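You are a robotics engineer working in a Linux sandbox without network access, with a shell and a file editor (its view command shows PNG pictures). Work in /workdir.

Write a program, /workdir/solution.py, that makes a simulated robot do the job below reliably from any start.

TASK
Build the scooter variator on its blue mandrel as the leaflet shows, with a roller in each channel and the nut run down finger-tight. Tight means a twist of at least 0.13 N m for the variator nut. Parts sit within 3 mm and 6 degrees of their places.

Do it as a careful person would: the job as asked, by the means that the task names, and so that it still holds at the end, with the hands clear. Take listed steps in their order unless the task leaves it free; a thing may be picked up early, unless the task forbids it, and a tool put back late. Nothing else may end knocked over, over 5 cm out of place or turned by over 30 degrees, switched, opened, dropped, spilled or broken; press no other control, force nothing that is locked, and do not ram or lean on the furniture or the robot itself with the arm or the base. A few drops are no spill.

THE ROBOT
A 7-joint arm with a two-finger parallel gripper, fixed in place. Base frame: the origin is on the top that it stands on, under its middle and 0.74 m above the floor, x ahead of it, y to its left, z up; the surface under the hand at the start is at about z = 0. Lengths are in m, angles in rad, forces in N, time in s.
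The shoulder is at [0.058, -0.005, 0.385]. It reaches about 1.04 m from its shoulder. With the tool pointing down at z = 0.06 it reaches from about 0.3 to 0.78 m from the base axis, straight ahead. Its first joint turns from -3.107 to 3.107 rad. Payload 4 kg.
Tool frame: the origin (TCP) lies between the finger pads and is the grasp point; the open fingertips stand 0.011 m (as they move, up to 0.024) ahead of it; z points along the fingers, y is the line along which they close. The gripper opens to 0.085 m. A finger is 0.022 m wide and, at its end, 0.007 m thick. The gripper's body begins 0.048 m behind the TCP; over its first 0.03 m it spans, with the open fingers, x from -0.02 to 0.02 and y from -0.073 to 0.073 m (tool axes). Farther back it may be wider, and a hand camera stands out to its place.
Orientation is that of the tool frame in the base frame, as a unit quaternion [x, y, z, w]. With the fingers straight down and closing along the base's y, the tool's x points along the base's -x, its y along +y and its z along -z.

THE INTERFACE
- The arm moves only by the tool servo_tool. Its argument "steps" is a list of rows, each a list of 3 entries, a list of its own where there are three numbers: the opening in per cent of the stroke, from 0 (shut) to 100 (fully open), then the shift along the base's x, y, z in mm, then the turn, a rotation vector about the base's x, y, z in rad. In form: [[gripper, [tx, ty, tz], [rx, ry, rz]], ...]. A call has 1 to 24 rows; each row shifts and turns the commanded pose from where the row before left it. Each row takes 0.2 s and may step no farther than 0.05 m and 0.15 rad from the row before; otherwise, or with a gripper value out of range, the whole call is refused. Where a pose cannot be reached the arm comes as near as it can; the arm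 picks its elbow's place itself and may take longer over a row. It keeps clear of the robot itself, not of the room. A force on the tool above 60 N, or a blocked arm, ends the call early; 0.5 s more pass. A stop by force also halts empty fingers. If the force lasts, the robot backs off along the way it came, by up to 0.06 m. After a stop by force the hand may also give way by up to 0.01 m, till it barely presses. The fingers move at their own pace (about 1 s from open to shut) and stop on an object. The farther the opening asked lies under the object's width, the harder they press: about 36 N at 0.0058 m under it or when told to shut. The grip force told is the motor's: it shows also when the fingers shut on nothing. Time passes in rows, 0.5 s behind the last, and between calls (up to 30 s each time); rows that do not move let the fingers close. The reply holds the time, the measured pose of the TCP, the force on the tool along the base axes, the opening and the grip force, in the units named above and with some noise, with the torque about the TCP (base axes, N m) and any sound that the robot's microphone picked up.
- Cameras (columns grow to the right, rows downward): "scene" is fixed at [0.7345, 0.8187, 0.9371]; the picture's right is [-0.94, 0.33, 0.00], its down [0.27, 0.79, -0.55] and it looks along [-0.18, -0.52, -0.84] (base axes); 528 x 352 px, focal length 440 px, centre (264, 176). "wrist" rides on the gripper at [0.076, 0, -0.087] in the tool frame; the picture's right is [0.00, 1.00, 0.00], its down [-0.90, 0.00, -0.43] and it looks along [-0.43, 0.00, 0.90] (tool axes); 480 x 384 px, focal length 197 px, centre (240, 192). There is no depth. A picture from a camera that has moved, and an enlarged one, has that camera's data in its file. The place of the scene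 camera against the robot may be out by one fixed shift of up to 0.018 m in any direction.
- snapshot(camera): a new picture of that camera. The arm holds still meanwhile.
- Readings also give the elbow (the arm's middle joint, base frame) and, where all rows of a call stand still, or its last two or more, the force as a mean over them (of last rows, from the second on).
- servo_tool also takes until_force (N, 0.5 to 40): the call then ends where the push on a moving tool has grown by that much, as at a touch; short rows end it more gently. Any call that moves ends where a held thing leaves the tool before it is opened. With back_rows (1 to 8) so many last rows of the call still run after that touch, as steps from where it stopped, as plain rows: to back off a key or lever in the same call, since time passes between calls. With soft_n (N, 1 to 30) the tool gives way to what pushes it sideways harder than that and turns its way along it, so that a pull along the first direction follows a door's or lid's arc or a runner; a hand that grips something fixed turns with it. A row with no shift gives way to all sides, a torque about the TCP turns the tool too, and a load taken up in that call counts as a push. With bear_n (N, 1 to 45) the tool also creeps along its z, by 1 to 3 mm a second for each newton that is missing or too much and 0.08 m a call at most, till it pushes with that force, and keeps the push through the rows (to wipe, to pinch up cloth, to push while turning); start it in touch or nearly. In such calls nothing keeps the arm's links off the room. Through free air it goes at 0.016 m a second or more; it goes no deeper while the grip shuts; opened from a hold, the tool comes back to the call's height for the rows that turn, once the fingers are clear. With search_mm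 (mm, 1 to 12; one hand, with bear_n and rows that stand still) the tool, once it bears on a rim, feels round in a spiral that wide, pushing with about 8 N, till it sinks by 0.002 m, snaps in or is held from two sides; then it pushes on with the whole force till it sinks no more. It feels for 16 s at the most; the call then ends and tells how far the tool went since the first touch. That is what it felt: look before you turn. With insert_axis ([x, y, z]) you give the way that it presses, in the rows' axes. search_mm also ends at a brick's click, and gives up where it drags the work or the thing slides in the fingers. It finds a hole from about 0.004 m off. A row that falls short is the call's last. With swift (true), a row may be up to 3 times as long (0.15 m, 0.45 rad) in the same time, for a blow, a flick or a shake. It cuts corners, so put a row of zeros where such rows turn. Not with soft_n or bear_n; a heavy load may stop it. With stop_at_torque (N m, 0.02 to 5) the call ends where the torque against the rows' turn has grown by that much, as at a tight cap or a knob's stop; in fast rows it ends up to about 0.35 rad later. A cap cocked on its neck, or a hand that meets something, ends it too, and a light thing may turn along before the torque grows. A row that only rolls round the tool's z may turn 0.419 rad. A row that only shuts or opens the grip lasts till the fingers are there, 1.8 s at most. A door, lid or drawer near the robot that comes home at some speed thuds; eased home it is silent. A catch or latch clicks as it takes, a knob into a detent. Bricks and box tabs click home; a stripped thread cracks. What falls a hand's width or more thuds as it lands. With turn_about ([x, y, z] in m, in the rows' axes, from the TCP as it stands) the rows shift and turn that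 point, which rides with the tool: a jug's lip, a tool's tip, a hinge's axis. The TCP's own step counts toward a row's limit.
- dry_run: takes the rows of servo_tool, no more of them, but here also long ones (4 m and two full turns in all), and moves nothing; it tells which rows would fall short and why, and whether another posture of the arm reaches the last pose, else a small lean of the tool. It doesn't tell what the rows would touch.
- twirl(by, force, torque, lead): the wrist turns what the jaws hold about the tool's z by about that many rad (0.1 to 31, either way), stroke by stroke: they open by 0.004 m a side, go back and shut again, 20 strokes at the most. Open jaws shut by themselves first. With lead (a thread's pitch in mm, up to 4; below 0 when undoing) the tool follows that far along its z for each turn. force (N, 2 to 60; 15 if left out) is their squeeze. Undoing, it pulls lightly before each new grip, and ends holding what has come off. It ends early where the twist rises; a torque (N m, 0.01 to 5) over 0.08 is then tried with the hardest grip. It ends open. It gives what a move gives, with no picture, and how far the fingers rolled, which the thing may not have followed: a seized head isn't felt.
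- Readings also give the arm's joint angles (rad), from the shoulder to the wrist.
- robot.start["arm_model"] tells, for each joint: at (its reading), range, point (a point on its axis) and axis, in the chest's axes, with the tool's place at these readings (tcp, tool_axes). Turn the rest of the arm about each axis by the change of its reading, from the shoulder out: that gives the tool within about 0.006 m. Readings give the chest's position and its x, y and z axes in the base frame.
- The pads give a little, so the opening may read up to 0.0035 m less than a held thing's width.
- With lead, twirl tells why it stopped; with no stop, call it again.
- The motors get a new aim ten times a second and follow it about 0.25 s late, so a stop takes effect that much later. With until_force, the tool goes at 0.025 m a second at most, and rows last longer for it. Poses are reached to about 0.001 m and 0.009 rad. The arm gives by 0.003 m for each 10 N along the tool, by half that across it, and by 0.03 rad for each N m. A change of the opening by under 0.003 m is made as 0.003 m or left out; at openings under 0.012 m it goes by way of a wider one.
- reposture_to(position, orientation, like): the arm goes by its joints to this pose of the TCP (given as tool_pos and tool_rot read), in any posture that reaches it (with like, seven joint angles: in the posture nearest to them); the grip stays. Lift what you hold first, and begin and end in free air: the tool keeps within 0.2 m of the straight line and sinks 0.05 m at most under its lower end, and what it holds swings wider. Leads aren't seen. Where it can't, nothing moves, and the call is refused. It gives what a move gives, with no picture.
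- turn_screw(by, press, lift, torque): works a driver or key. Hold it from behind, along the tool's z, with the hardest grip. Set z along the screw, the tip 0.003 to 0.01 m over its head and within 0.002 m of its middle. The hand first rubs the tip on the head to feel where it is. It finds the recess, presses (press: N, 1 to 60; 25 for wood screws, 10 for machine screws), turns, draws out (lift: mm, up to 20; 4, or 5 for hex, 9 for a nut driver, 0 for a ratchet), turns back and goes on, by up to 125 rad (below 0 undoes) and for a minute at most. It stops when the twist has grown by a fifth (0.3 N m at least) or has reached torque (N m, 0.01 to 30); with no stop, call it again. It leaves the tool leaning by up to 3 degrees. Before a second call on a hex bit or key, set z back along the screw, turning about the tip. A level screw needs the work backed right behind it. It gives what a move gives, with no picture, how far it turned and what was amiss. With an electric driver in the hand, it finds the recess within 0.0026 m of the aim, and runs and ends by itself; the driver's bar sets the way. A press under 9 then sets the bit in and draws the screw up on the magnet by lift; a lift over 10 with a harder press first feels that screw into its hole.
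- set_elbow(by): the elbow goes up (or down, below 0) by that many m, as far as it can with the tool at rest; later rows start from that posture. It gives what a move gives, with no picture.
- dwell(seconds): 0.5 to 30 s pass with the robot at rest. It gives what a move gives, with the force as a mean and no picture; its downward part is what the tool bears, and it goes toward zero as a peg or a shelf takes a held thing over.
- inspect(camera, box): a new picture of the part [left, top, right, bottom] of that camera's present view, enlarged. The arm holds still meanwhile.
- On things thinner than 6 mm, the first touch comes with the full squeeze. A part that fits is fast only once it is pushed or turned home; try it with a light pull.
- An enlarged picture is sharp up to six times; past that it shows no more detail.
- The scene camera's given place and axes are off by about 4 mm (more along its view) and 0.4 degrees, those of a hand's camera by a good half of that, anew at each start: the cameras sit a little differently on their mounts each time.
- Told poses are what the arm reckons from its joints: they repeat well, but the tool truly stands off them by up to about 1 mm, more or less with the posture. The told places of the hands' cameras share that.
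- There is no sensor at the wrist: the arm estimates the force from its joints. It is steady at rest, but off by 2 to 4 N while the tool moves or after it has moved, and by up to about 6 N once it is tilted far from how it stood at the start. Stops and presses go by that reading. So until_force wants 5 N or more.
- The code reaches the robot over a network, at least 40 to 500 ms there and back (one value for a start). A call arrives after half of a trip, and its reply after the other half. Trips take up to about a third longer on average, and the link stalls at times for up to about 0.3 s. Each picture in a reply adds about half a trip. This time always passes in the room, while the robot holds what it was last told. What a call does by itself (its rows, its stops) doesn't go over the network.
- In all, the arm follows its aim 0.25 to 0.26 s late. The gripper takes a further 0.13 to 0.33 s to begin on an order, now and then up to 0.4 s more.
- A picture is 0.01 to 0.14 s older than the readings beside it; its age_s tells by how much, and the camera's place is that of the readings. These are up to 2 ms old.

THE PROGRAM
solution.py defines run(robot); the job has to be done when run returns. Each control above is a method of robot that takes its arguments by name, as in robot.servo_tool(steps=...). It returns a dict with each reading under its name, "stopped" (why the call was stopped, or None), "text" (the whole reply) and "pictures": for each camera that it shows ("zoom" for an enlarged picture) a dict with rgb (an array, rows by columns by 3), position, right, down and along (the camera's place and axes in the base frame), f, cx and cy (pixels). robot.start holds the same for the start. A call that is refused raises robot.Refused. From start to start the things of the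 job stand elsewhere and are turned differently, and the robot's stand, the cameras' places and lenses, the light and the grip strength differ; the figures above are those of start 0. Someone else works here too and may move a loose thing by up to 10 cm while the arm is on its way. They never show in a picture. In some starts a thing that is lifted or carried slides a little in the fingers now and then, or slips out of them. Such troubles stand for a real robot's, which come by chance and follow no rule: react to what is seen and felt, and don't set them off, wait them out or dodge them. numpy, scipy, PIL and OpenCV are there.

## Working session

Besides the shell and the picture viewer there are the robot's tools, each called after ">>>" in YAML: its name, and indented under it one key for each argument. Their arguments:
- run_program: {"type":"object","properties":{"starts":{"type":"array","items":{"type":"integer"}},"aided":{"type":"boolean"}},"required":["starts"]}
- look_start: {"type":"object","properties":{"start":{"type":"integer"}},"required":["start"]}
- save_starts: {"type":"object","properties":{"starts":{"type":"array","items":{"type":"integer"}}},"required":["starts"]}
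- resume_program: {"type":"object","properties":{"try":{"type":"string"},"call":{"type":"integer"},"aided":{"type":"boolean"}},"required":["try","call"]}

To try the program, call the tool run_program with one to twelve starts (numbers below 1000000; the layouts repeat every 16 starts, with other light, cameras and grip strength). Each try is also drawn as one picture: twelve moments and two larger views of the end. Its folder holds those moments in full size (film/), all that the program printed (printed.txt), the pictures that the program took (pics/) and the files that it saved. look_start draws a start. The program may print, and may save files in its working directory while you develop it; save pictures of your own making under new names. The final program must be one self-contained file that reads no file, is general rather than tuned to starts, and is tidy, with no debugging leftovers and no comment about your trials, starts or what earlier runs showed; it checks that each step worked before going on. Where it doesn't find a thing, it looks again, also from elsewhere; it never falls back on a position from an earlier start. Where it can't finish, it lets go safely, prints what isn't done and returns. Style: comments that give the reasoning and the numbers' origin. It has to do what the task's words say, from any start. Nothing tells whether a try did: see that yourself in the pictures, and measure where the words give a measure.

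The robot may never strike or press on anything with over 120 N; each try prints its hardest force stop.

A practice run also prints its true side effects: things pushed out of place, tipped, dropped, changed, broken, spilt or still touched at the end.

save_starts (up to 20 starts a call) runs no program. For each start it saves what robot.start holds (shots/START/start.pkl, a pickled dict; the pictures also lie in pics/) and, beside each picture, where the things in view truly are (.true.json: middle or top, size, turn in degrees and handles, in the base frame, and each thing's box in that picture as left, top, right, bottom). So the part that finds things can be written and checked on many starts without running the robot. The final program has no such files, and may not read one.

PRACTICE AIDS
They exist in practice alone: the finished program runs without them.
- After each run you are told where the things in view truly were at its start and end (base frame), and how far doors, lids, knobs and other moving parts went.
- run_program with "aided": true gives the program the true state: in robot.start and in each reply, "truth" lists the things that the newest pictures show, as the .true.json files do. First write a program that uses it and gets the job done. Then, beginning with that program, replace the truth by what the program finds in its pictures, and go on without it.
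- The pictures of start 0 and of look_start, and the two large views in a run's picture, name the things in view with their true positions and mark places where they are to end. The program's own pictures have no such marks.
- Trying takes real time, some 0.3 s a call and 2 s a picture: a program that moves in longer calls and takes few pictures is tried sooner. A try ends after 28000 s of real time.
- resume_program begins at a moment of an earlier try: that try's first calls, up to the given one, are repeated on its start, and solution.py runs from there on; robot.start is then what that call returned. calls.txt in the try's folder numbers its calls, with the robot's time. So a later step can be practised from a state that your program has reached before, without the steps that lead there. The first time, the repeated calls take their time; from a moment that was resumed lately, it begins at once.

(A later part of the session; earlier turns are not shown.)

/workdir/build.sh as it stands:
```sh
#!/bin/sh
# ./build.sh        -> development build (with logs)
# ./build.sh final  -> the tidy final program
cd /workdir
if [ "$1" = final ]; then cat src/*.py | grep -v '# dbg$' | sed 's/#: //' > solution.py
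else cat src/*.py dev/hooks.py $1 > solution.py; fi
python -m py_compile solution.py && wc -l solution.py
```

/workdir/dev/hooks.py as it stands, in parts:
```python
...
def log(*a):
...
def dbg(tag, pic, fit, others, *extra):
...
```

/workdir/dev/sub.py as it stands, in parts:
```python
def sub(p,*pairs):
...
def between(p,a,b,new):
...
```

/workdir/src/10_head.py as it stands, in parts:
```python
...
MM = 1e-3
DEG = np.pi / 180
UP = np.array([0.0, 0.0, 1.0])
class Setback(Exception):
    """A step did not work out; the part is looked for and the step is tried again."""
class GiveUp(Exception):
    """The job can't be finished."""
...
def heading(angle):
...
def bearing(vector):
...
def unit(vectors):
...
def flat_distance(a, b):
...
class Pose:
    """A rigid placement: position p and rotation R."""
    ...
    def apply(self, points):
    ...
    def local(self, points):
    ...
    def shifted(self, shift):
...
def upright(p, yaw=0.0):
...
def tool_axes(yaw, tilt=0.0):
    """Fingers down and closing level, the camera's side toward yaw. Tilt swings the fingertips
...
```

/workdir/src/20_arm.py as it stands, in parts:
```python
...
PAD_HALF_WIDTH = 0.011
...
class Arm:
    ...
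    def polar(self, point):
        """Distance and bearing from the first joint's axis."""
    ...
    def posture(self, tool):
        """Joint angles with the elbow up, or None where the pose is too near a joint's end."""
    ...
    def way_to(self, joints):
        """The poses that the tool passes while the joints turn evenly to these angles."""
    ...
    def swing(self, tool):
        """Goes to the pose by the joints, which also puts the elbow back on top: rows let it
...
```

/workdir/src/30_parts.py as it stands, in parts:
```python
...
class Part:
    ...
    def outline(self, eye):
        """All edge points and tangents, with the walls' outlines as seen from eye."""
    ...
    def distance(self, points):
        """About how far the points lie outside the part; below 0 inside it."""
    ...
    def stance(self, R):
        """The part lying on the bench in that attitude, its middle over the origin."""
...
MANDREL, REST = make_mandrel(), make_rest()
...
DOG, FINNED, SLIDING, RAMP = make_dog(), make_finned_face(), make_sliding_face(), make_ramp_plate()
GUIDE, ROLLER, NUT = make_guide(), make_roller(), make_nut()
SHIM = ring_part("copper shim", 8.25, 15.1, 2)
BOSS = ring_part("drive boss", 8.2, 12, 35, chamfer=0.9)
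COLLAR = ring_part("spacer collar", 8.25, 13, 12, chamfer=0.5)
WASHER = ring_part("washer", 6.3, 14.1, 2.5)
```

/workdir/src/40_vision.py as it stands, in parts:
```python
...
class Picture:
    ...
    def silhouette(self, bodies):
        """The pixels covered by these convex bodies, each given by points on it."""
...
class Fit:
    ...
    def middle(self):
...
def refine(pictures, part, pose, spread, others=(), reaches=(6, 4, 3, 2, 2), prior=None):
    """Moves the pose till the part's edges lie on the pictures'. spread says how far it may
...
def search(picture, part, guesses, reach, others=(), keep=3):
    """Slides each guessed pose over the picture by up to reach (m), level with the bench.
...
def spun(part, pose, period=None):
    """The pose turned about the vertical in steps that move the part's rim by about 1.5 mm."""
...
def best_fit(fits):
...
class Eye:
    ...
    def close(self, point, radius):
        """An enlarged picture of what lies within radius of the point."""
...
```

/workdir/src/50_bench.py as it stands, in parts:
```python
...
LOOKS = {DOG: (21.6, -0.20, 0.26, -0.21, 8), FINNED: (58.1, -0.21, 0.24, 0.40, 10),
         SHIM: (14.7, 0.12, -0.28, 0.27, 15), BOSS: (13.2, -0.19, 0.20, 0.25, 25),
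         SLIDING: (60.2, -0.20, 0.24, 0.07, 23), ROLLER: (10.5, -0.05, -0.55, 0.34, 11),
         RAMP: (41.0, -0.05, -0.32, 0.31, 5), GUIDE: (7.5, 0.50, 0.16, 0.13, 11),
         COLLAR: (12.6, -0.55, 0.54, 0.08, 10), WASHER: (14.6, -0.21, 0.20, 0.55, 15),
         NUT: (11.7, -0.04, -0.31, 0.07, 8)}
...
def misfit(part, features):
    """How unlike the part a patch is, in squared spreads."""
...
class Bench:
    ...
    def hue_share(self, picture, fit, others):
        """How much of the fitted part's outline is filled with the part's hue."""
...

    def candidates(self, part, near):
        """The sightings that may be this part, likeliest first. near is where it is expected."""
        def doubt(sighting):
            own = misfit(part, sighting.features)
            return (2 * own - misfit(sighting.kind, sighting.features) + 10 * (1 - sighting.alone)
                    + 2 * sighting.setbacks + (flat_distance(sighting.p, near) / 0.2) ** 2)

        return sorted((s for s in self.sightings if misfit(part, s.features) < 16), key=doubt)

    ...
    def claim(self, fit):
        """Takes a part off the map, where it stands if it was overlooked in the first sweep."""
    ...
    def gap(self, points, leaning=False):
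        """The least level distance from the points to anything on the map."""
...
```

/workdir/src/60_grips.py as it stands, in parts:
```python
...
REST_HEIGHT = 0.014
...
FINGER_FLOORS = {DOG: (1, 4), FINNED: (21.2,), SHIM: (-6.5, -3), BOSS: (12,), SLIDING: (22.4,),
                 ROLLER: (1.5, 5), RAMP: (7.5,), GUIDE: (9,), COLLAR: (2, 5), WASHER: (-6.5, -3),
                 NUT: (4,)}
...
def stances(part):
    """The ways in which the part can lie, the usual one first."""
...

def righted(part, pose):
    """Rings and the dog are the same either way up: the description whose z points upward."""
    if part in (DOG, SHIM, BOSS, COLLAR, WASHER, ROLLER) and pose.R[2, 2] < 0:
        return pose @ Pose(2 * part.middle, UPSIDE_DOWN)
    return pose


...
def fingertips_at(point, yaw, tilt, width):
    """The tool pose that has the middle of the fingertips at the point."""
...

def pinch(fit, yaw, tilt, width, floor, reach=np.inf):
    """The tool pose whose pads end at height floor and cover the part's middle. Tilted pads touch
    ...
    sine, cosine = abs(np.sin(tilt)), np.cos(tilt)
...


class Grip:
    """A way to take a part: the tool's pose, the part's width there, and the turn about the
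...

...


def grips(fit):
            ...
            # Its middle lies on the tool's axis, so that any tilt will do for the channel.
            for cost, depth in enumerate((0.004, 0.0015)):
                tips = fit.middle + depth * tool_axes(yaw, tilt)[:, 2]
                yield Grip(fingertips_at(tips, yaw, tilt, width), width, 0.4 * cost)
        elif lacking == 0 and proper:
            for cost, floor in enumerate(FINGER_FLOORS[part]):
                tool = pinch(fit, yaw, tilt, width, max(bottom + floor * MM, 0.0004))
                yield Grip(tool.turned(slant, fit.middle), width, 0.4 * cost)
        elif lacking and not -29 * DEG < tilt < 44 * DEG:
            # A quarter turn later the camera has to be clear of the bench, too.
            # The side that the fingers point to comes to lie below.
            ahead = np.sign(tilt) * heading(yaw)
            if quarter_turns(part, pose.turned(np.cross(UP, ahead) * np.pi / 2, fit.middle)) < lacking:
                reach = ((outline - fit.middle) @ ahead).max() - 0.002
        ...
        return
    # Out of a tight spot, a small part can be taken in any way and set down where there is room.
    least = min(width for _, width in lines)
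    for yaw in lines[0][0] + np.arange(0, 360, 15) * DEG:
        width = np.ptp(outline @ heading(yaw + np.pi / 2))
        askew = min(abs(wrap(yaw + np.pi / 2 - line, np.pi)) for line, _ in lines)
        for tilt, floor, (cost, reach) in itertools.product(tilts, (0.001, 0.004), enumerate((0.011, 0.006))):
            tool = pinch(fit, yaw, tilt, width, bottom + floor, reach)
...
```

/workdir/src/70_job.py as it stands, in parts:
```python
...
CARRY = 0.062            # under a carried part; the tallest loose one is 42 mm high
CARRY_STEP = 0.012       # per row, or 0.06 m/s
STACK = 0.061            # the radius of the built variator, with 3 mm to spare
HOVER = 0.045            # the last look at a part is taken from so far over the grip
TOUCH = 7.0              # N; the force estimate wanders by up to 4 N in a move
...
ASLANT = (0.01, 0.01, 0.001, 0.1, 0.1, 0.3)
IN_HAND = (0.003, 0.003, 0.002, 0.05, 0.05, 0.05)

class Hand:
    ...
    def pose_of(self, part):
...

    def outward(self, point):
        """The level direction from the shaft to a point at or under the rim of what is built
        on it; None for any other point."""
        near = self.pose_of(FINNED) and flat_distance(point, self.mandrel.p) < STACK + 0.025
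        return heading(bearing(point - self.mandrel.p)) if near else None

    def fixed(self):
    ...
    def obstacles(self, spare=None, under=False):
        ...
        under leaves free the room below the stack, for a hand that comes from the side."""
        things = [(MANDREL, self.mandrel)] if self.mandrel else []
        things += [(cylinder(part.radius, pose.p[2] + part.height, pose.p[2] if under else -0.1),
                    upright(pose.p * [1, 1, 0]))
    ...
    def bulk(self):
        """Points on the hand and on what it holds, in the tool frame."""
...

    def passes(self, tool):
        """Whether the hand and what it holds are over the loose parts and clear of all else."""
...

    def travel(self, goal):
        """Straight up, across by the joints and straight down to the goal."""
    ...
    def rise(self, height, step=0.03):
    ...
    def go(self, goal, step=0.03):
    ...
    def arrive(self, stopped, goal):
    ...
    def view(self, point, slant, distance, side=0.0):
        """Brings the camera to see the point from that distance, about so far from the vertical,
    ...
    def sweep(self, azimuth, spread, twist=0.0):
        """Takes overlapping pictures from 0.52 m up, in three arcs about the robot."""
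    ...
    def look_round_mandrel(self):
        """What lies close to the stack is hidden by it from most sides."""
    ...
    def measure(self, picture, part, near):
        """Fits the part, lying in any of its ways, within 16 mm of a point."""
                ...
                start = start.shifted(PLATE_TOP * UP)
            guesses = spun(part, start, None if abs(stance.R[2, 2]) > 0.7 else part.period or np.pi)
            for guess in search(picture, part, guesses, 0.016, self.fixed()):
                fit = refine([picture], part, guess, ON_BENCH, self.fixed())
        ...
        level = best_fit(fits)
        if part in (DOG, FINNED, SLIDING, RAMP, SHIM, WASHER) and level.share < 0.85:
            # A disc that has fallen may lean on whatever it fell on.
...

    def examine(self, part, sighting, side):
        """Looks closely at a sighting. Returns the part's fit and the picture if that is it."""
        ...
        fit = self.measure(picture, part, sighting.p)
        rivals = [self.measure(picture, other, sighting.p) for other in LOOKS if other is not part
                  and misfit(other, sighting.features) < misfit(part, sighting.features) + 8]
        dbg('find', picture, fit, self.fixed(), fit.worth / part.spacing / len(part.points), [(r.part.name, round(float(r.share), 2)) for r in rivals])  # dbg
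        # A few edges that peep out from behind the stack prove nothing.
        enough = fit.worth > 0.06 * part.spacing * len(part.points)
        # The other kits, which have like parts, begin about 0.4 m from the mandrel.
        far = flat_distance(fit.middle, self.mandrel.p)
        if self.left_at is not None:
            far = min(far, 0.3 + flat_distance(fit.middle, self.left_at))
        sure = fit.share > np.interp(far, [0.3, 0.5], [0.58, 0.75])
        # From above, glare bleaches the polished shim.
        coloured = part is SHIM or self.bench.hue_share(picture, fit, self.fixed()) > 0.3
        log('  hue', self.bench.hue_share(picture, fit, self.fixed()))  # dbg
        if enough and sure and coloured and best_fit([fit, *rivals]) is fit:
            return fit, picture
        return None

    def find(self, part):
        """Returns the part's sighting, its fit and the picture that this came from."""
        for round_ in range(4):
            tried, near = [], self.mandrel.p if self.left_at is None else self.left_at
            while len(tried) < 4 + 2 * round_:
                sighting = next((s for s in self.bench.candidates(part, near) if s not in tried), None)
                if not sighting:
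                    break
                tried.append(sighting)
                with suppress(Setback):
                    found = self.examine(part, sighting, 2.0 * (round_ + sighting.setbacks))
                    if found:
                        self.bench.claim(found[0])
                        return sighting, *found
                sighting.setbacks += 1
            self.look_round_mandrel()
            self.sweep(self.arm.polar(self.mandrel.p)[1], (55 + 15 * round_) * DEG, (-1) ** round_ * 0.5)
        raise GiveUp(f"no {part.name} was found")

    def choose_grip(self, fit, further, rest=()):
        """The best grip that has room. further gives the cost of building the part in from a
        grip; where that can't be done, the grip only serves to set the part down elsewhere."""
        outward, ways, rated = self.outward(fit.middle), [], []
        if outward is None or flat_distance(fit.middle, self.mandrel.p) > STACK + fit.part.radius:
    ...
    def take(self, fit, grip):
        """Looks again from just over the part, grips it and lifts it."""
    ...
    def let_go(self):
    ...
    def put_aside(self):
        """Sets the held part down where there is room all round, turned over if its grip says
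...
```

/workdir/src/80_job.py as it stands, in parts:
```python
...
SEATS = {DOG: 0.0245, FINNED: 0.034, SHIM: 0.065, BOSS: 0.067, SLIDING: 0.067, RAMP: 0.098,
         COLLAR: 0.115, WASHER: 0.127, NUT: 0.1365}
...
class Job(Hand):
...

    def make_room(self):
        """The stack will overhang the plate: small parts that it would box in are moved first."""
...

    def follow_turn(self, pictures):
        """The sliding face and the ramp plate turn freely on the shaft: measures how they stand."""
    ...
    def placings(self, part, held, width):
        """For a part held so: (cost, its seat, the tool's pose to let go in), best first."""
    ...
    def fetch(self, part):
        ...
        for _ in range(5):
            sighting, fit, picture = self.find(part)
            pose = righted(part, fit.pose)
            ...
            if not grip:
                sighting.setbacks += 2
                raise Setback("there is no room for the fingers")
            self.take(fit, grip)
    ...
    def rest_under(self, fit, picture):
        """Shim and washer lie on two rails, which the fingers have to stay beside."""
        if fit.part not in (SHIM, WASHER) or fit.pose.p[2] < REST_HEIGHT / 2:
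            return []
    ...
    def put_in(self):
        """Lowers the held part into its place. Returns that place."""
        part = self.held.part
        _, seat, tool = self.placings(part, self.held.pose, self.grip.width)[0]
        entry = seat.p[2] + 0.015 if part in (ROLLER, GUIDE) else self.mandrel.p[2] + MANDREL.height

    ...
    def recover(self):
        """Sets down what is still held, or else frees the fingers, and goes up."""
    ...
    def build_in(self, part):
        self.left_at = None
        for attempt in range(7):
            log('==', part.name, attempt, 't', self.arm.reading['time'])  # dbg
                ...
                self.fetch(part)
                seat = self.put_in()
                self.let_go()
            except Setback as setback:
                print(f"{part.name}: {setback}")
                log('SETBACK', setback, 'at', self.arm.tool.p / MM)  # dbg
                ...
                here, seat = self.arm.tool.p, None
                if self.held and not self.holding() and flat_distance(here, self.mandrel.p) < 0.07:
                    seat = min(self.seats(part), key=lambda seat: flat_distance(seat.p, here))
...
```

View /tmp/m.png

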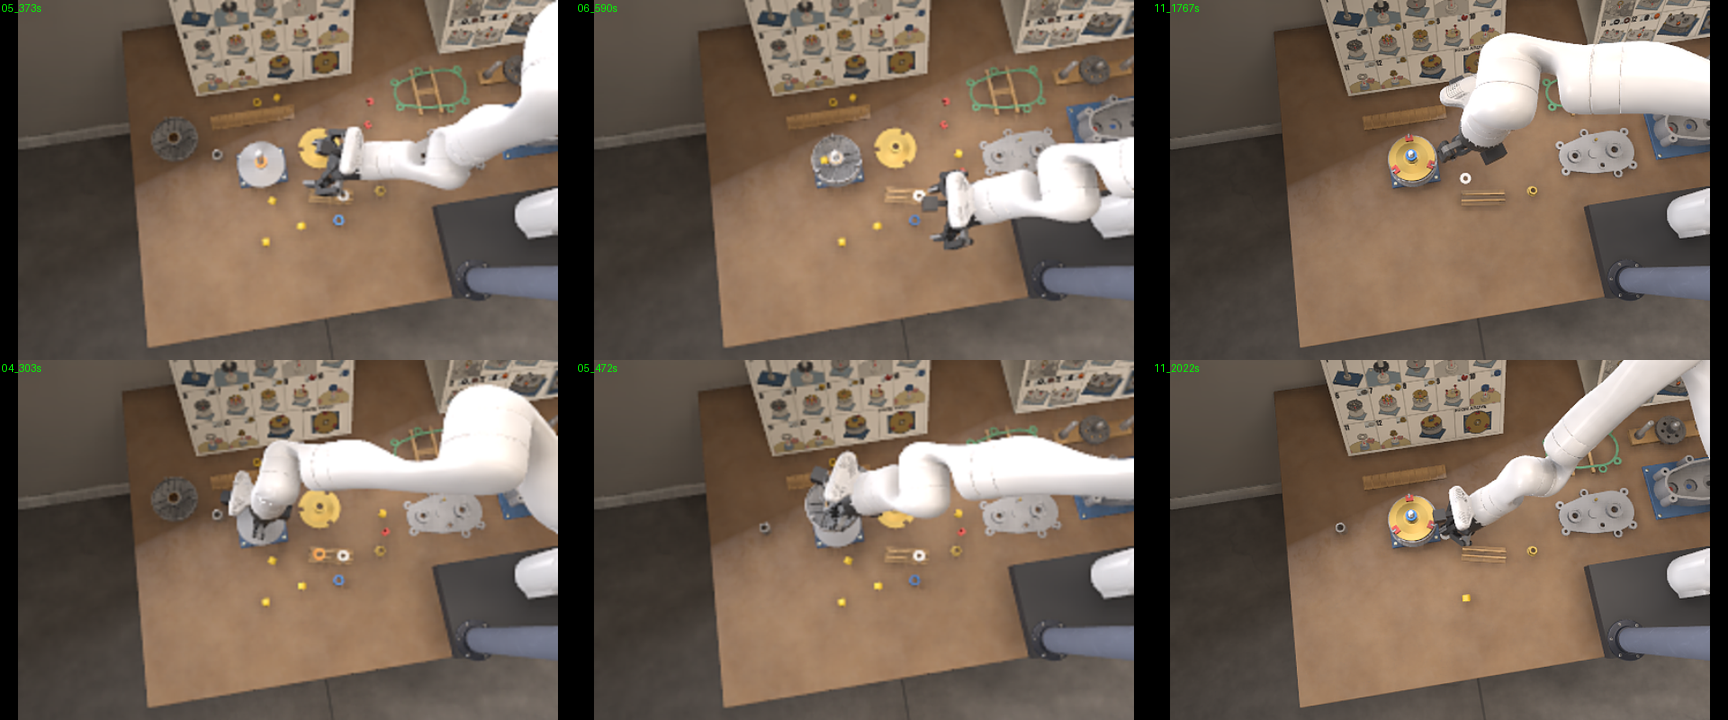

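```bash
cd /workdir && cat dev/sub.py dev/slips.py; for r in 018 019 020; do python dev/slips.py $r 2>&1 | cut -c1-200; done
```

```text
def sub(p,*pairs):
    p='/workdir/src/'+p; s=open(p).read()
    for a,b in pairs:
        assert a in s,(p,a); s=s.replace(a,b)
    open(p,'w').write(s)
def between(p,a,b,new):
    p='/workdir/src/'+p; s=open(p).read(); i=s.index(a); j=s.index(b,i) if b else len(s)
    open(p,'w').write(s[:i]+new+s[j:])
import sys,glob,re,collections
for pat in sys.argv[1:]:
  for run in sorted(glob.glob('/workdir/runs/'+pat+'*')):
    L=open(run+'/log.txt').read().split('\n'); part=None; first=False; closed=None; out=[]; grip=''
    for i,l in enumerate(L):
        if l.startswith('=='): part=l[3:].split(' t ')[0]
        if 'grip cost' in l: grip=' '.join(l.split()[3:6])
        if l.startswith('  closed'): closed=i; first=True
        if '_hand_' in l and first:
            first=False
            m=re.findall(r'\[([^\]]*)\]',l)
            if len(m)>=3:
                d=[float(x) for x in m[1].split()]; r=[float(x) for x in m[2].split()]
                if max(map(abs,d))>1.5 or max(map(abs,r))>3: out.append(f'   slid {part}: {d} {r} {grip}')
        if 'slipped' in l:
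            gos=[x for x in L[closed:i] if 'go t' in x]
            out.append(f'   OUT {part}: {grip} '+' | '.join(re.sub(r' j \[.*?\]','',g)[7:70] for g in gos)+' -> '+l[22:])
    print(run[14:]); print('\n'.join(out)) if out else None
018_start0
   slid starter dog 0: [2.3, -0.14, -0.05] [-0.4, 1.5, 3.2] yaw/tilt 5.13 0
018_start1
   slid roller 0: [0.45, 0.36, -0.02] [0.55, -3.7, -0.16] yaw/tilt 51.6 -20
   slid slide guide 0: [0.02, 0.01, 2.6] [0.22, -0.0, -0.12] yaw/tilt -130 -10
018_start11
018_start15
   slid sliding face 0: [-0.14, 0.37, 5.6] [0.06, -0.68, 0.17] yaw/tilt -59.8 0
   slid roller 0: [0.13, 1.3, 2.5] [-5.0, -0.09, -2.9] yaw/tilt -12.2 0
   OUT roller 0: yaw/tilt -61 -10 547 miss [0.10 -0.30 0.30] 0 z 0.0759  | 549 miss [-0.10 0.40 0.40] 0 z 0.23  | 551 miss [-119.3 -65.1 2.8] 21.8 z 0.23 the held thing left the ->  at [401.7 74.5 232
018_start2
   OUT drive boss 0: yaw/tilt -6.72 0 320 miss [-0.30 0.0 1.7] 0.162 z 0.0854 stopped in row 4: the h ->  at [280.1 659.3 87.1]
   OUT sliding face 0: yaw/tilt -6.07 25 415 miss [0.20 -0.60 -1.5] 0.113 z 0.0929 stopped in row 4: the ->  at [422.4 763.9 91.4]
   OUT sliding face 1: yaw/tilt -6.11 25 457 miss [0.30 0.80 1.9] 0.113 z 0.0929 stopped in row 4: the h ->  at [424.5 768.8 94.8]
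   OUT sliding face 2: yaw/tilt -6.03 25 497 miss [-0.20 -0.50 -1.4] 0.143 z 0.0942  | 499 miss [-0.12 0.24 0.60] 0.262 z 0.23  | 503 miss [3.1 6.5 4.1] 0.471 z 0.23 the held thing left the too ->  at
018_start4
018_start6
   slid roller 0: [3.1, -0.9, -3.3] [-0.59, -0.04, -0.02] yaw/tilt 74.4 0
   slid slide guide 0: [-1.5, -0.6, 2.1] [-0.51, -1.9, -0.65] yaw/tilt 21.8 -15
   slid nut 0: [0.33, -0.59, -0.13] [-0.13, -0.35, 7.4] yaw/tilt 22.7 0
018_start7
   slid roller 0: [1.8, 0.05, -3.4] [0.39, -0.05, 0.36] yaw/tilt 70.1 0
   slid roller 0: [-0.03, 2.9, 0.05] [-0.52, -0.01, -0.74] yaw/tilt -48.1 -15
   slid slide guide 0: [1.2, -0.46, -2.8] [0.69, -0.53, 0.56] yaw/tilt -57.6 35
019_start0
   slid roller 0: [1.6, 0.01, 0.29] [-0.06, 0.24, -0.2] yaw/tilt 27.9 0
019_start10
019_start12
   slid roller 0: [1.6, 0.02, -0.49] [-0.17, -0.12, -0.31] yaw/tilt 6.12 15
019_start13
019_start15
   OUT nut 0: yaw/tilt 7.69 -20 1694 miss [-0.23 -0.11 0.34] 0.253 z 0.0749  | 1696 miss [-0.23 -0.61 -0.10] 0.253 z 0.23  | 1700 miss [-0.20 0.35 -0.60] 0.351 z 0.23  | 1702 miss [0.50 0.25 9.4] 0.35
   slid nut 1: [-0.82, 0.28, 0.19] [0.41, -0.45, -4.3] yaw/tilt -5.63 0
019_start2
   OUT sliding face 0: yaw/tilt -6.04 25 388 miss [-0.38 -0.83 -2.4] 0.242 z 0.0929  | 390 miss [0.10 1.0 5.5] 0.395 z 0.23  | 391 miss [124.6 211.2 0.20] 16.7 z 0.23 the held thing left the ->  at [4
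   OUT sliding face 1: yaw/tilt -5.98 25 431 miss [0.23 0.22 2.3] 0.278 z 0.0928 stopped in row 4: the h ->  at [419.9 760.5 95.1]
   slid ramp plate 0: [0.6, -0.76, 3.7] [-0.48, 0.1, -0.59] yaw/tilt -29.4 0
   slid slide guide 0: [-0.25, -0.82, 3.4] [-0.45, 0.62, -0.65] yaw/tilt 110 -5
   slid spacer collar 0: [0.7, -0.78, 0.16] [-0.05, -0.12, -5.5] yaw/tilt 3.8 0
   slid nut 0: [0.15, -0.76, -0.12] [0.1, 0.09, 7.0] yaw/tilt -6 0
019_start3
   slid starter dog 0: [0.54, 0.53, -0.34] [0.36, -0.2, 3.4] yaw/tilt -11.9 0
   slid copper shim 0: [0.37, 0.45, -1.9] [0.16, 0.03, -0.74] yaw/tilt 23.7 0
   OUT slide guide 0: yaw/tilt 169 0 1142 miss [-0.21 0.28 0.36] 0.24 z 0.0768  | 1145 miss [0.49 -0.22 0.50] 0.176 z 0.23  | 1148 miss [-21.7 -284.9 -0.90] 45.5 z 0.23 the held thing left  ->  at [62
   OUT slide guide 0: yaw/tilt 0.173 0 1402 miss [-0.11 -0.32 0.12] 0.295 z 0.0772  | 1404 miss [-0.21 -0.22 -8.3] 0.356 z 0.23 stopped in row 6: the ->  at [559.1 -29.1 221.7]
   slid slide guide 5: [0.68, 0.33, -0.31] [-0.32, 5.3, 0.59] yaw/tilt -0.3 0
   slid slide guide 6: [0.92, 0.34, -3.2] [-0.13, 3.8, 0.97] yaw/tilt -0.304 0
019_start4
   OUT drive boss 0: yaw/tilt 5.3 10 274 miss [0.39 -0.21 0.19] 0.207 z 0.0824  | 276 miss [-0.11 0.29 0.20] 0.211 z 0.23  | 277 miss [37.8 91.1 2.3] 4.44 z 0.23 the held thing left the to ->  at [332
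019_start5
019_start7
019_start8
   slid spacer collar 0: [-0.55, 0.35, -0.04] [0.0, 0.12, -3.3] yaw/tilt -11.9 0
019_start9
020_start10
   slid starter dog 0: [-0.11, -0.09, -0.18] [-0.15, 0.58, -30.0] yaw/tilt 5.83 0
   slid roller 0: [0.18, -0.12, 0.12] [-0.08, 11.8, -0.15] yaw/tilt 64.5 0
   slid roller 0: [0.41, -0.21, -0.03] [0.27, -18.0, 0.01] yaw/tilt 18.3 35
020_start12
   slid sliding face 0: [3.4, -0.0, -1.6] [-0.43, 0.31, -0.77] yaw/tilt -13 25
   slid ramp plate 0: [-0.18, -0.16, -0.53] [0.2, -0.07, -120.1] yaw/tilt -16.2 0
020_start13
   slid roller 0: [0.01, -0.39, 0.26] [0.11, -8.9, 0.36] yaw/tilt 81.1 10
   slid roller 0: [0.95, -0.37, -0.08] [0.33, -18.0, 0.31] yaw/tilt 46.4 20
   slid roller 1: [0.52, -0.37, -0.04] [0.11, -11.6, 0.11] yaw/tilt 0.539 10
   slid roller 0: [0.64, -0.32, 0.09] [-0.32, -6.1, 0.01] yaw/tilt 0.467 0
   slid roller 0: [0.32, -0.41, -0.2] [0.56, -6.0, 0.2] yaw/tilt -14.1 0
020_start14
   slid roller 0: [-0.06, -0.4, 2.3] [-0.08, 18.1, -0.04] yaw/tilt -89.7 0
   OUT roller 0: yaw/tilt -0.013 0 832 miss [-0.23 -0.35 0.38] 0.132 z 0.0768  | 834 miss [-0.33 -0.05 0.20] 0.175 z 0.23 stopped in row 6: the  ->  at [-4.7 464.6 230.2]
   slid roller 1: [0.39, -0.96, -0.22] [3.9, -0.16, 3.2] yaw/tilt 0.0262 0
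   slid ramp plate 0: [0.53, -0.43, 3.3] [-0.11, 0.28, 0.03] yaw/tilt -16.2 0
020_start17
   slid starter dog 0: [0.05, 0.09, 0.41] [-0.3, 0.41, 4.1] yaw/tilt -13.8 0
   OUT drive boss 0: yaw/tilt 14.3 0 394 miss [-0.53 0.03 0.51] 0.164 z 0.0813  | 396 miss [-0.23 0.03 -48.6] 0.164 z 0.23 stopped in row 4: the  ->  at [688.7 303.5 181.4]
   OUT drive boss 1: yaw/tilt 61.3 45 1011 miss [0.68 -0.15 0.40] 0.12 z 0.0718  | 1014 miss [0.38 -0.15 0.30] 0.12 z 0.23 stopped in row 6: the h ->  at [563.2 -235.0 230.3]
   slid roller 0: [0.03, 0.18, -0.06] [0.25, 6.0, -0.3] yaw/tilt 51.6 -15
   slid roller 0: [-0.12, 0.13, -0.29] [-0.65, -17.9, -0.14] yaw/tilt 2.85 0
   OUT roller 0: yaw/tilt 149 -20 1619 miss [0.84 -0.13 0.19] 0.277 z 0.073  | 1621 miss [0.14 -0.73 0.10] 0.391 z 0.23  | 1626 miss [71.9 82.5 -13.8] 72.4 z 0.23 the held thing left the ->  at [650.6
   slid roller 1: [-0.22, 0.15, 0.38] [-0.25, 18.0, -0.33] yaw/tilt 62.8 0
   slid roller 0: [0.0, 0.1, 0.11] [-0.19, 11.7, -0.01] yaw/tilt 0.851 0
020_start22
   slid roller 0: [-0.15, -0.55, 0.35] [-0.12, -8.8, -0.1] yaw/tilt 56.8 -5
   slid roller 0: [0.6, -0.65, 0.21] [-0.4, 12.2, -0.06] yaw/tilt 4.2 20
   slid roller 0: [0.2, -0.53, 0.37] [0.04, 15.3, -0.09] yaw/tilt 74.4 0
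020_start23
   OUT sliding face 0: yaw/tilt -22.5 10 371 miss [0.07 -0.11 0.07] 0.273 z 0.0912 stopped in row 4: the ->  at [286.0 735.5 91.3]
   slid roller 0: [0.26, 0.34, -0.31] [1.7, -8.9, 0.43] yaw/tilt 66.6 0
   slid roller 0: [0.04, 0.47, -0.24] [-3.1, 0.16, -1.7] yaw/tilt -47.8 -15
   OUT roller 0: yaw/tilt 83.6 -25 585 miss [-0.09 -0.24 0.07] 0.274 z 0.0726  | 587 miss [0.21 -0.74 -0.10] 0.38 z 0.23  | 589 miss [382.8 16.0 -4.0] 30.2 z 0.23 the held thing left the  ->  at [348.
   slid roller 1: [0.07, 0.21, -0.24] [0.64, 14.9, 0.58] yaw/tilt 5.79 10
   slid roller 0: [-1.2, 0.04, -0.6] [0.7, 0.01, 3.2] yaw/tilt -54.3 0
   slid spacer collar 0: [-0.06, 0.36, -0.32] [0.06, -0.41, -4.0] yaw/tilt 7.57 0
   slid washer 0: [-0.16, 0.36, -0.11] [-0.08, -0.02, 3.6] yaw/tilt 25.9 0
020_start27
   slid roller 0: [0.4, -0.08, -0.02] [-0.04, -18.1, 0.03] yaw/tilt 90.1 0
   slid roller 0: [0.32, 0.04, -0.48] [-0.05, -18.0, -0.13] yaw/tilt 121 -20
   slid roller 0: [1.9, 0.49, -0.26] [-1.7, 17.9, -1.3] yaw/tilt 0.417 0
   slid spacer collar 0: [0.69, 0.08, -1.2] [-0.12, -0.07, -3.5] yaw/tilt 8.09 0
020_start3
   slid roller 0: [0.12, 0.42, -0.77] [-0.0, -11.9, -0.76] yaw/tilt 127 20
   slid roller 0: [1.1, 0.45, -0.62] [-0.34, -5.9, -0.46] yaw/tilt -90.7 0
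   slid spacer collar 0: [0.63, 0.4, -1.6] [-0.13, 0.17, -3.4] yaw/tilt 7.04 0
020_start31
   slid roller 0: [0.83, 0.23, 0.31] [-0.01, -11.8, -0.2] yaw/tilt 0.596 0
   slid roller 0: [0.28, 0.23, 0.24] [0.63, -15.6, 0.09] yaw/tilt -90.4 0
   slid roller 0: [0.47, 0.2, -0.17] [0.57, -3.1, 0.31] yaw/tilt -68.2 35
   slid roller 0: [-0.27, 0.27, 0.18] [0.05, -11.7, -0.24] yaw/tilt -60.6 -10
020_start4
   slid roller 0: [-0.5, -0.38, 0.11] [0.03, -6.2, -0.21] yaw/tilt -79.2 0
   OUT roller 0: yaw/tilt 36.8 45 1006 miss [-0.87 -0.05 -0.10] 0.36 z 0.0721  | 1008 miss [0.23 -0.25 -0.70] 0.36 z 0.23  | 1009 miss [0.53 -0.65 0.20] 0.36 z 0.31  | 1026 miss [56.4 170.3 87.1] 81.7
   OUT roller 1: yaw/tilt -6.66 45 1062 miss [-0.07 0.21 -0.15] 0.1 z 0.0721  | 1064 miss [-0.37 0.01 0.90] 0.1 z 0.23  | 1067 miss [-0.37 0.01 0.20] 0.1 z 0.31  | 1072 miss [-14.9 27.5 -1.9] 10.8 z 0
   slid roller 2: [-0.54, -0.39, 0.07] [0.09, 12.1, -0.26] yaw/tilt -81.3 0
   slid spacer collar 0: [0.0, -0.38, -0.21] [0.29, 0.09, -4.4] yaw/tilt -8.74 0
020_start9
   slid starter dog 0: [0.66, 0.11, -0.42] [2.9, 0.55, -29.5] yaw/tilt 0.451 5
   slid sliding face 0: [-1.1, 0.1, 2.1] [0.11, -0.92, -0.14] yaw/tilt -0.444 30
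   slid roller 0: [0.03, 0.04, 2.5] [1.1, 18.3, -0.46] yaw/tilt 147 0
   slid roller 0: [-0.0, 0.52, -0.16] [-1.3, 12.2, -1.4] yaw/tilt 40.6 0
   slid spacer collar 0: [-0.37, 0.08, -0.07] [0.55, -0.08, -3.1] yaw/tilt 79.6 10
   OUT nut 0: yaw/tilt -18.5 0 1390 miss [0.61 0.22 -0.08] 0.00756 z 0.0727  | 1392 miss [-0.39 -0.18 0.30] 0.115 z 0.23  | 1394 miss [-66.6 -193.6 2.0] 35.6 z 0.23 the held thing left th ->  at [566.
```

```bash
cd /workdir && cat > dev/drops.py <<'EOF'
import sys,glob,re,numpy as np
for run in sorted(glob.glob('/workdir/runs/'+sys.argv[1]+'*')):
    L=open(run+'/log.txt').read().split('\n'); part=None
    for i,l in enumerate(L):
        if l.startswith('=='): part=' '.join(l[3:].split(' t ')[0].split()[:-1])
        if 'slipped' in l:
            inj=[x for x in L[max(i-4,0):i] if x.startswith('INJECT')]
            at=np.array([float(x) for x in re.findall(r'\[([^\]]*)\]',inj[-1] if inj else l)[0].split()])
            res='LOST'; n=0
            for x in L[i+1:]:
                if x.startswith('STATE'): res=res if res!='LOST' else 'in seat'; break
                if '_hover_' in x and res=='LOST':
                    p=np.array([float(v) for v in re.findall(r'\[([^\]]*)\]',x)[0].split()]); res='went %.0f z %.0f'%(np.hypot(*(p-at)[:2]),p[2])
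                n+=x.startswith('==')
            else: res+=' FAILED'
            print(run[14:],part,'inj' if inj else 'REAL','z %.0f'%at[2],res,'tries',n)
EOF
python dev/drops.py 021; python dev/drops.py 020
```

```text
021_start100 washer inj z 164 went 32 z 1 FAILED tries 6
021_start101 copper shim inj z 230 went 131 z 11 FAILED tries 6
021_start102 copper shim inj z 230 went 61 z 1 FAILED tries 6
021_start102 copper shim REAL z 87 went 4 z 1 FAILED tries 1
021_start103 starter dog REAL z 231 went 60 z 6 tries 1
021_start103 finned drive face inj z 221 went 8 z 21 tries 1
021_start103 copper shim inj z 83 went 1 z 15 tries 1
021_start103 ramp plate inj z 81 went 0 z 8 tries 1
021_start103 slide guide inj z 229 went 230 z 8 tries 2
021_start104 finned drive face inj z 106 went 26 z 16 tries 1
021_start104 copper shim inj z 231 LOST FAILED tries 1
021_start106 starter dog inj z 224 went 48 z 6 tries 1
021_start106 sliding face inj z 110 went 32 z 23 tries 1
021_start108 drive boss inj z 90 went 0 z 18 tries 1
021_start108 sliding face inj z 109 went 3 z 21 tries 1
021_start108 spacer collar inj z 80 went 7 z 6 tries 1
021_start111 starter dog inj z 231 went 1 z 6 tries 1
021_start111 finned drive face inj z 103 went 0 z 16 tries 1
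021_start111 copper shim inj z 230 went 44 z 2 tries 2
021_start111 roller inj z 146 went 61 z 12 tries 2
021_start96 roller inj z 230 went 140 z 12 FAILED tries 6
021_start98 finned drive face inj z 108 went 30 z 27 tries 1
021_start98 copper shim inj z 173 LOST FAILED tries 6
021_start99 finned drive face inj z 231 went 193 z 29 FAILED tries 6
020_start14 roller REAL z 230 went 1 z 12 tries 1
020_start17 drive boss REAL z 181 went 93 z 13 tries 2
020_start17 drive boss REAL z 230 went 107 z 13 tries 1
020_start17 roller REAL z 216 went 97 z 12 tries 1
020_start23 sliding face REAL z 91 went 0 z 21 tries 1
020_start23 roller REAL z 226 went 141 z 12 tries 1
020_start4 roller REAL z 397 went 58 z 8 tries 2
020_start4 roller REAL z 308 went 159 z 11 tries 1
020_start9 nut REAL z 232 went 11 z 6 FAILED tries 1
```

```bash
cd /workdir/dev && cat > ed.py <<'EOF'
from sub import *
# ---- grips
between('60_grips.py','def pinch(','class Grip:','''def pinch(fit, yaw, tilt, width, floor, reach=np.inf, rise=0.0013):
    """The tool pose whose pads end at height floor and cover the part's middle. Tilted pads touch
    it where their edge has risen by rise; their other corner goes at most reach beyond it."""
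    sine, cosine = abs(np.sin(tilt)), np.cos(tilt)
    inset = min(PAD_HALF_WIDTH * cosine, rise * cosine / max(sine, 1e-6))
    ahead = min(2 * PAD_HALF_WIDTH * cosine - inset, reach) - PAD_HALF_WIDTH * cosine
    tips = fit.middle + np.sign(tilt) * ahead * heading(yaw)
    return fingertips_at(np.array([*tips[:2], floor + PAD_HALF_WIDTH * sine]), yaw, tilt, width)


''')
sub('60_grips.py',
('for cost, depth in enumerate((0.004, 0.0015)):\n                tips = fit.middle + depth * tool_axes(yaw, tilt)[:, 2]\n                yield Grip(fingertips_at(tips, yaw, tilt, width), width, 0.4 * cost)',
 'for cost, depth in ((0, 0.004), (0.4, 0.0015), (3, -0.002)):\n                tips = fit.middle + depth * tool_axes(yaw, tilt)[:, 2]\n                yield Grip(fingertips_at(tips, yaw, tilt, width), width, cost)'),
('''            for cost, floor in enumerate(FINGER_FLOORS[part]):
                tool = pinch(fit, yaw, tilt, width, max(bottom + floor * MM, 0.0004))
                yield Grip(tool.turned(slant, fit.middle), width, 0.4 * cost)
''','''            for cost, floor in enumerate(FINGER_FLOORS[part]):
                tool = pinch(fit, yaw, tilt, width, max(bottom, 0) + floor * MM)
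                yield Grip(tool.turned(slant, fit.middle), width, 0.4 * cost)
            if part in (SHIM, WASHER) and abs(tilt) > 24 * DEG:
                # Off its rails, upright pads ride over so thin a ring; their corners bite.
                tool = pinch(fit, yaw, tilt, width, max(bottom, 0) + 0.0006, rise=0.0003)
                yield Grip(tool.turned(slant, fit.middle), width, 1.0)
'''),
('''    least = min(width for _, width in lines)
''','''    least, height = min(width for _, width in lines), np.ptp(outline[:, 2])
    floors = (0.001, 0.004, height / 2 - 0.002, height - 0.0045)
'''),
('itertools.product(tilts, (0.001, 0.004), enumerate((0.011, 0.006)))','itertools.product(tilts, floors, enumerate((0.011, 0.006)))'),
('def righted(','''def lying_ways(part, stance):
    """The stance turned every way that makes a difference."""
    return spun(part, stance, None if abs(stance.R[2, 2]) > 0.7 else part.period or np.pi)


def righted('''))

# ---- carry
between('70_job.py','    def passes(','    def travel(','''    def passes(self, tool, margin=0.015):
        """Whether the hand and what it holds are over the loose parts and clear of all else."""
        points = tool.apply(self.bulk())
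        low = points[points[:, 2] < MANDREL.height + margin]
        return (points[:, 2].min() > CARRY - 0.012
                and (not self.bench.gaps or self.bench.gap(points, leaning=True) > 0.01)
                and all((part.distance(pose.local(low)) > margin).all()
                        for part, pose in self.fixed()))

    def can_swing(self, tool):
        joints = self.arm.posture(tool)
        return joints is not None and all(map(self.passes, self.arm.way_to(joints)))

    def creep(self, goal):
        """Goes level and slowly toward the goal while the way is free. Returns whether it was."""
        stops, way = [self.arm.aim], (goal.p - self.arm.aim.p) * [1, 1, 0]
        count, last = int(np.linalg.norm(way) / CARRY_STEP) + 1, self.arm.posture(self.arm.aim)
        for _ in range(count):
            tool = stops[-1].shifted(way / count)
            joints = self.arm.posture(tool)
            # Joints that would have to jump are near the wrist's singular pose.
            if (last is None or joints is None or np.abs(joints - last).max() > 0.15
                    or not self.passes(tool, 0.008)):
                del stops[max(len(stops) - 3, 1):]       # leaves room to turn the hand
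                break
            stops, last = [*stops, tool], joints
        if flat_distance(stops[0].p, stops[-1].p) > 0.001:
            self.go(stops[-1], step=CARRY_STEP)
        return len(stops) > count

    def carry(self, goal):
        """Takes the held part toward the goal low and slowly, so that it won't fall hard or roll
        far if it slips, and climbs only as it must: over the stack, or over the shaft. Returns
        whether it has come over the goal."""
        under = -min((self.bulk() @ pose.R[2]).min() for pose in (self.arm.aim, goal))
        over_stack = max(self.stack_top() + 0.012, goal.p[2] - under)
        turned = False
        for level in (CARRY, CARRY, over_stack, MANDREL.height + 0.016):
            if self.arm.aim.p[2] > level + under + 0.05:
                continue
            self.rise(level + under)
            there = self.creep(goal)
            tool = Pose(self.arm.aim.p, goal.R)
            if not turned and self.can_swing(tool):
                self.arrive(self.arm.swing(tool), tool)
                turned = True
            if there and turned:
                return True
        return False

''')
sub('70_job.py',
('''    def outward(self, point):
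        """The level direction from the shaft to a point at or under the rim of what is built
        on it; None for any other point."""
        near = self.pose_of(FINNED) and flat_distance(point, self.mandrel.p) < STACK + 0.025
        return heading(bearing(point - self.mandrel.p)) if near else None
''','''    def stack_top(self):
        return max((pose.p[2] + part.height for part, pose in self.built), default=0.0)

    def on_stack(self, point):
        return flat_distance(point, self.mandrel.p) < STACK and point[2] > 0.034

    def outward(self, point):
        """The level direction from the shaft to a point at or under the rim of what is built
        on it; None for any other point."""
        near = self.pose_of(FINNED) and flat_distance(point, self.mandrel.p) < STACK + 0.025
        return heading(bearing(point - self.mandrel.p)) if near and not self.on_stack(point) else None
'''),
('''        things = [(MANDREL, self.mandrel)] if self.mandrel else []
        things += [(cylinder''','''        if spare and self.on_stack(spare.middle):
            return self.fixed()
        things = [(MANDREL, self.mandrel)] if self.mandrel else []
        things += [(cylinder'''),
('''            guesses = spun(part, start, None if abs(stance.R[2, 2]) > 0.7 else part.period or np.pi)
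            for guess in search(picture, part, guesses, 0.016, self.fixed()):''',
 '''            for guess in search(picture, part, lying_ways(part, start), 0.016, self.fixed()):'''),
('if part in (DOG, FINNED, SLIDING, RAMP, SHIM, WASHER) and level.share','if part in (DOG, FINNED, SLIDING, RAMP) and level.share'),
('''    def examine(self, part, sighting, side):''','''    def locate(self, part, picture, point, reach, side):
        """Fits a part that may have fallen on or against something, in any attitude. Its matches
        in the picture slide along the line of sight till they match in a second one, too."""
        self.view(point, 35 * DEG, 0.26, side)
        pictures, fits = [picture, self.eye.close(point, reach + part.radius + 0.01)], []
        attitudes = [pose.R for stance in stances(part) for pose in lying_ways(part, stance)]
        attitudes += list(Rotation.random(300, random_state=0).as_matrix())     # 15 degrees apart
        twins = [pose.apply(part.corners) for other, pose in self.built if other is part]
        free = ~ndimage.binary_dilation(picture.silhouette(twins), iterations=2)
        picture.edge_maps = [edges * free for edges in picture.edge_maps]
        guesses = [Pose(point - R @ part.middle, R) for R in attitudes]
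        for guess in search(picture, part, guesses, reach, keep=20):
            sight = unit(guess.apply(part.middle) - picture.camera.p)
            slid = [guess.shifted(sight * depth * MM) for depth in np.arange(-30, 31, 1.5)]
            for pose in search(pictures[1], part, slid, 0.001, keep=1):
                for _ in range(2):       # which edges show depends on the pose
                    fit = refine(pictures, part, pose, ANYHOW, self.fixed())
                    pose = fit.pose
                fits.append(fit)
        fit = best_fit([fit for fit in fits if self.plausible(picture, fit)])
        for shown in pictures: dbg('locate', shown, fit or best_fit(fits), self.fixed(), bool(fit), fit and fit.pose.lean / DEG)  # dbg
        return fit

    def plausible(self, picture, fit):
        """Whether the fit has edges and hue enough, and lies in neither the bench nor the stack."""
        part, corners = fit.part, fit.pose.apply(fit.part.corners)
        # A few edges that peep out from behind the stack prove nothing.
        return (fit.share > 0.58 and fit.worth > 0.06 * part.spacing * len(part.points)
                # From above, glare bleaches the polished shim.
                and (part is SHIM or self.bench.hue_share(picture, fit, self.fixed()) > 0.3)
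                and corners[:, 2].min() > -0.003
                and all(other.distance(pose.local(corners)).min() > -0.003
                        for other, pose in self.fixed()))

    def look_on_stack(self, part, side):
        """Returns the part's fit and the picture if it has fallen on the stack."""
        point = np.array([*self.mandrel.p[:2], self.stack_top() - 0.005])
        self.view(point, 10 * DEG, 0.26, side + np.pi)
        picture = self.eye.close(point, STACK + 0.015)
        fit = self.locate(part, picture, point, STACK, side)
        return (fit, picture) if fit and self.on_stack(fit.middle) else None

    def examine(self, part, sighting, side):'''),
("IN_HAND = (","ANYHOW = (0.01, 0.01, 0.01, 0.3, 0.3, 0.3)\nIN_HAND = ("))
between('70_job.py','        rivals = [self.measure(','    def choose_grip(','''        rivals = [self.measure(picture, other, sighting.p) for other in LOOKS if other is not part
                  and misfit(other, sighting.features) < misfit(part, sighting.features) + 8]
        dbg('find', picture, fit, self.fixed(), fit.worth / part.spacing / len(part.points), [(r.part.name, round(float(r.share), 2)) for r in rivals])  # dbg
        # The other kits, which have like parts, begin about 0.4 m from the mandrel.
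        far = flat_distance(fit.middle, self.mandrel.p)
        if self.left_at is not None:
            far = min(far, 0.3 + flat_distance(fit.middle, self.left_at))
            if part.radius < 0.02 and max(each.share for each in (fit, *rivals)) < 0.8:
                tumbled = self.locate(part, picture, sighting.p, 0.02, side + 0.8)
                if tumbled and tumbled.share > max(each.share for each in (fit, *rivals)):
                    fit, rivals = tumbled, []
        sure = fit.share > np.interp(far, [0.3, 0.5], [0.58, 0.75])
        if sure and self.plausible(picture, fit) and best_fit([fit, *rivals]) is fit:
            return fit, picture
        return None

    def find(self, part):
        """Returns the part's fit and the picture that this came from."""
        for round_ in range(4):
            tried, near = [], self.mandrel.p if self.left_at is None else self.left_at
            if self.built and self.left_at is not None and (
                    round_ or flat_distance(near, self.mandrel.p) < BY_STACK):
                with suppress(Setback):
                    if found := self.look_on_stack(part, 1.3 * (-1) ** round_):
                        return found
            while len(tried) < 4 + 2 * round_:
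                sighting = next((s for s in self.bench.candidates(part, near) if s not in tried), None)
                if not sighting:
                    break
                tried.append(sighting)
                with suppress(Setback):
                    if found := self.examine(part, sighting, 2.0 * (round_ + sighting.setbacks)):
                        self.bench.claim(found[0])
                        return found
                sighting.setbacks += 1
            self.look_round_mandrel()
            self.sweep(self.arm.polar(self.mandrel.p)[1], (55 + 15 * round_) * DEG, (-1) ** round_ * 0.5)
        raise GiveUp(f"no {part.name} was found")

''')
sub('70_job.py',("HOVER = 0.045 ","BY_STACK = 0.12          # from the shaft; what is lost nearer than this may land on the stack\nHOVER = 0.045 "))

# ---- job
between('80_job.py','    def make_room(','    def follow_turn(','''    def identify(self, sighting):
        """The fit of the small part that was sighted, or None."""
        kinds = sorted((ROLLER, GUIDE, BOSS, COLLAR, NUT), key=partial(misfit, features=sighting.features))
        return next((found[0] for part in kinds if misfit(part, sighting.features) < 16
                     and (found := self.examine(part, sighting, 0.0))), None)

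    def move_aside(self, fit):
        """Returns whether the part could be taken and set down where there is room."""
        grip = self.choose_grip(fit, lambda grip: 0.0)
        if grip:
            self.take(fit, grip)
            self.put_aside()
        return bool(grip)

    def make_room(self):
        """The stack will overhang the plate: small parts that it would box in are moved first."""
        stack = [(part, upright(self.mandrel.p + SEATS[part] * UP)) for part in (FINNED, SLIDING, RAMP)]
        for sighting in self.bench.near(self.mandrel.p, STACK + 0.045):
            with suppress(Setback):
                if fit := self.identify(sighting):
                    self.built = stack
                    later = self.choose_grip(fit, lambda grip: 0.0)
                    self.built = []
                    log('ROOM', fit.part.name, flat_distance(fit.middle, self.mandrel.p) / MM, later and later.turn_over)  # dbg
                    if not later or later.turn_over == 0:
                        self.move_aside(fit)
            self.recover()

    def free(self, fit):
        """Moves the nearest small neighbour of a part that the fingers can't get at."""
        self.left_at = None
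        for sighting in self.bench.near(fit.middle, fit.part.radius + 0.07):
            with suppress(Setback):
                if flat_distance(sighting.p, fit.middle) < fit.part.radius + 0.004:
                    sighting.setbacks += 2       # its own; a twin with more room comes first
                elif (neighbour := self.identify(sighting)) and self.move_aside(neighbour):
                    break
            self.recover()
        self.left_at = fit.middle

''')
sub('80_job.py',
('sighting, fit, picture = self.find(part)','fit, picture = self.find(part)'),
('''                sighting.setbacks += 2
                raise Setback("there is no room''','''                self.free(fit)
                raise Setback("there is no room'''),
('fit.pose.p[2] < REST_HEIGHT / 2:','abs(fit.pose.p[2] - REST_HEIGHT) > 0.002:'),
('''        _, seat, tool = self.placings(part, self.held.pose, self.grip.width)[0]
''','''        _, seat, tool = min(self.placings(part, self.held.pose, self.grip.width), key=lambda option: (
            option[0] + 5 * flat_distance(option[1].p, self.arm.aim.p)))
'''),
('flat_distance(here, self.mandrel.p) < 0.07:','flat_distance(here, self.mandrel.p) < BY_STACK:'),
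('for attempt in range(7):','for attempt in range(10):'),
('''                seat = self.put_in()
                self.let_go()
''','''                seat = self.put_in()
                self.let_go()
                self.left_at = seat.p
'''))
sub('50_bench.py',('    def candidates(','''    def near(self, point, radius):
        """The sightings within radius of the point, nearest first."""
        return sorted((s for s in self.sightings if flat_distance(s.p, point) < radius),
                      key=lambda s: flat_distance(s.p, point))

    def candidates('''))
EOF
python ed.py && cd .. && ./build.sh && grep -n "sighting, \*\|self.find(" src/*.py; grep -v "^  go" runs/021_start96/log.txt | awk '/^STATE 5/{p=1} p' | head -40 | cut -c1-160
```

```text
2224 solution.py
src/80_job.py:206:            fit, picture = self.find(part)
STATE 5 call 276
== roller 0 t 458
  d035_find_roller 0.808 at [719.2 304.5 10.4] 0.447 []
  hue 0.998
  grip cost 1.23 yaw/tilt 58.7 5 open 0.027 turn None r 0.725
  d036_hover_roller 0.968 at [719.4 304.7 12.4] [0.19 0.16 2.1]
  lower  miss [0.09 0.36 0.44] [1.3, -0.2, 0.3]
  closed 14.9 for 15 24.4
INJECT drop at [659.7 243.1 230.5]
SETBACK it slipped out at [654.4 235.6 229.9]
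  d037_turn_sliding 0.928 at [632.6 214.3 89.0] 0.0526 [0.04 -0.74 66.7]
  d038_check_roller 0.541 at [607.0 223.4 88.4] [0.0 0.0 0.0]
  d039_turn_sliding 0.884 at [632.7 214.5 89.2] -0.025 [0.02 -0.54 66.9]
  d040_check_roller 0.524 at [626.7 242.9 92.7] [0.0 0.0 0.0]
  d041_turn_sliding 0.946 at [632.4 214.5 89.2] 0.00408 [-0.23 -0.52 66.9]
  d042_check_roller 0.587 at [660.8 208.4 93.6] [0.0 0.0 0.0]
== roller 1 t 557
  d043_find_roller 0.803 at [763.5 338.0 10.4] 0.451 []
  hue 0.999
  grip cost 4.35 yaw/tilt -20.2 15 open 0.032 turn 0 r 0.775
  d044_hover_roller 0.904 at [763.1 338.1 11.7] [-0.44 0.07 1.4]
  lower  miss [0.33 0.22 0.29] [1.8, 1.4, -0.2]
  closed 19.9 for 20 23.3
  aside [0.57 0.39 0.03] 15
  lower  miss [0.77 0.37 3.5] [0.5, -0.7, 4.4]
  d045_find_roller 0.821 at [575.0 398.4 10.4] 0.476 []
  hue 0.997
  grip cost 0.0796 yaw/tilt 89.8 0 open 0.027 turn None r 0.651
  d046_hover_roller 0.97 at [574.9 399.0 12.4] [-0.11 0.63 1.9]
  lower  miss [-0.25 -0.40 0.14] [1.7, 1.0, 1.9]
  closed 14.9 for 15 24.2
  d047_hand_roller 0.961 at [653.1 235.1 114.5] [-0.01 -0.33 -0.49] [0.62 11.7 0.40] 
  d048_turn_sliding 0.922 at [632.6 214.5 89.5] 0.025 [-0.00 -0.54 67.2]
  lower stopped in row 3: the force on the tool changed by as much a miss [1.3 0.74 13.1] [1.0, 0.7, 3.3]
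  reached 20.4 over seat; left 13.1
  d049_hand_roller 0.985 at [653.8 235.4 114.6] [0.34 0.24 -0.22] [-0.25 0.09 -0.36] 
  d050_turn_sliding 0.644 at [632.1 214.1 88.7] -0.103 [-0.53 -0.91 66.3]
  lower stopped in row 3: the force on the tool changed by as much a miss [1.7 1.8 14.3] [1.6, -0.2, 1.9]
  reached 21.8 over seat; left 14.3
  d051_hand_roller 0.995 at [654.9 236.4 114.1] [0.19 0.00 -0.25] [-0.05 -0.01 0.09] 
```

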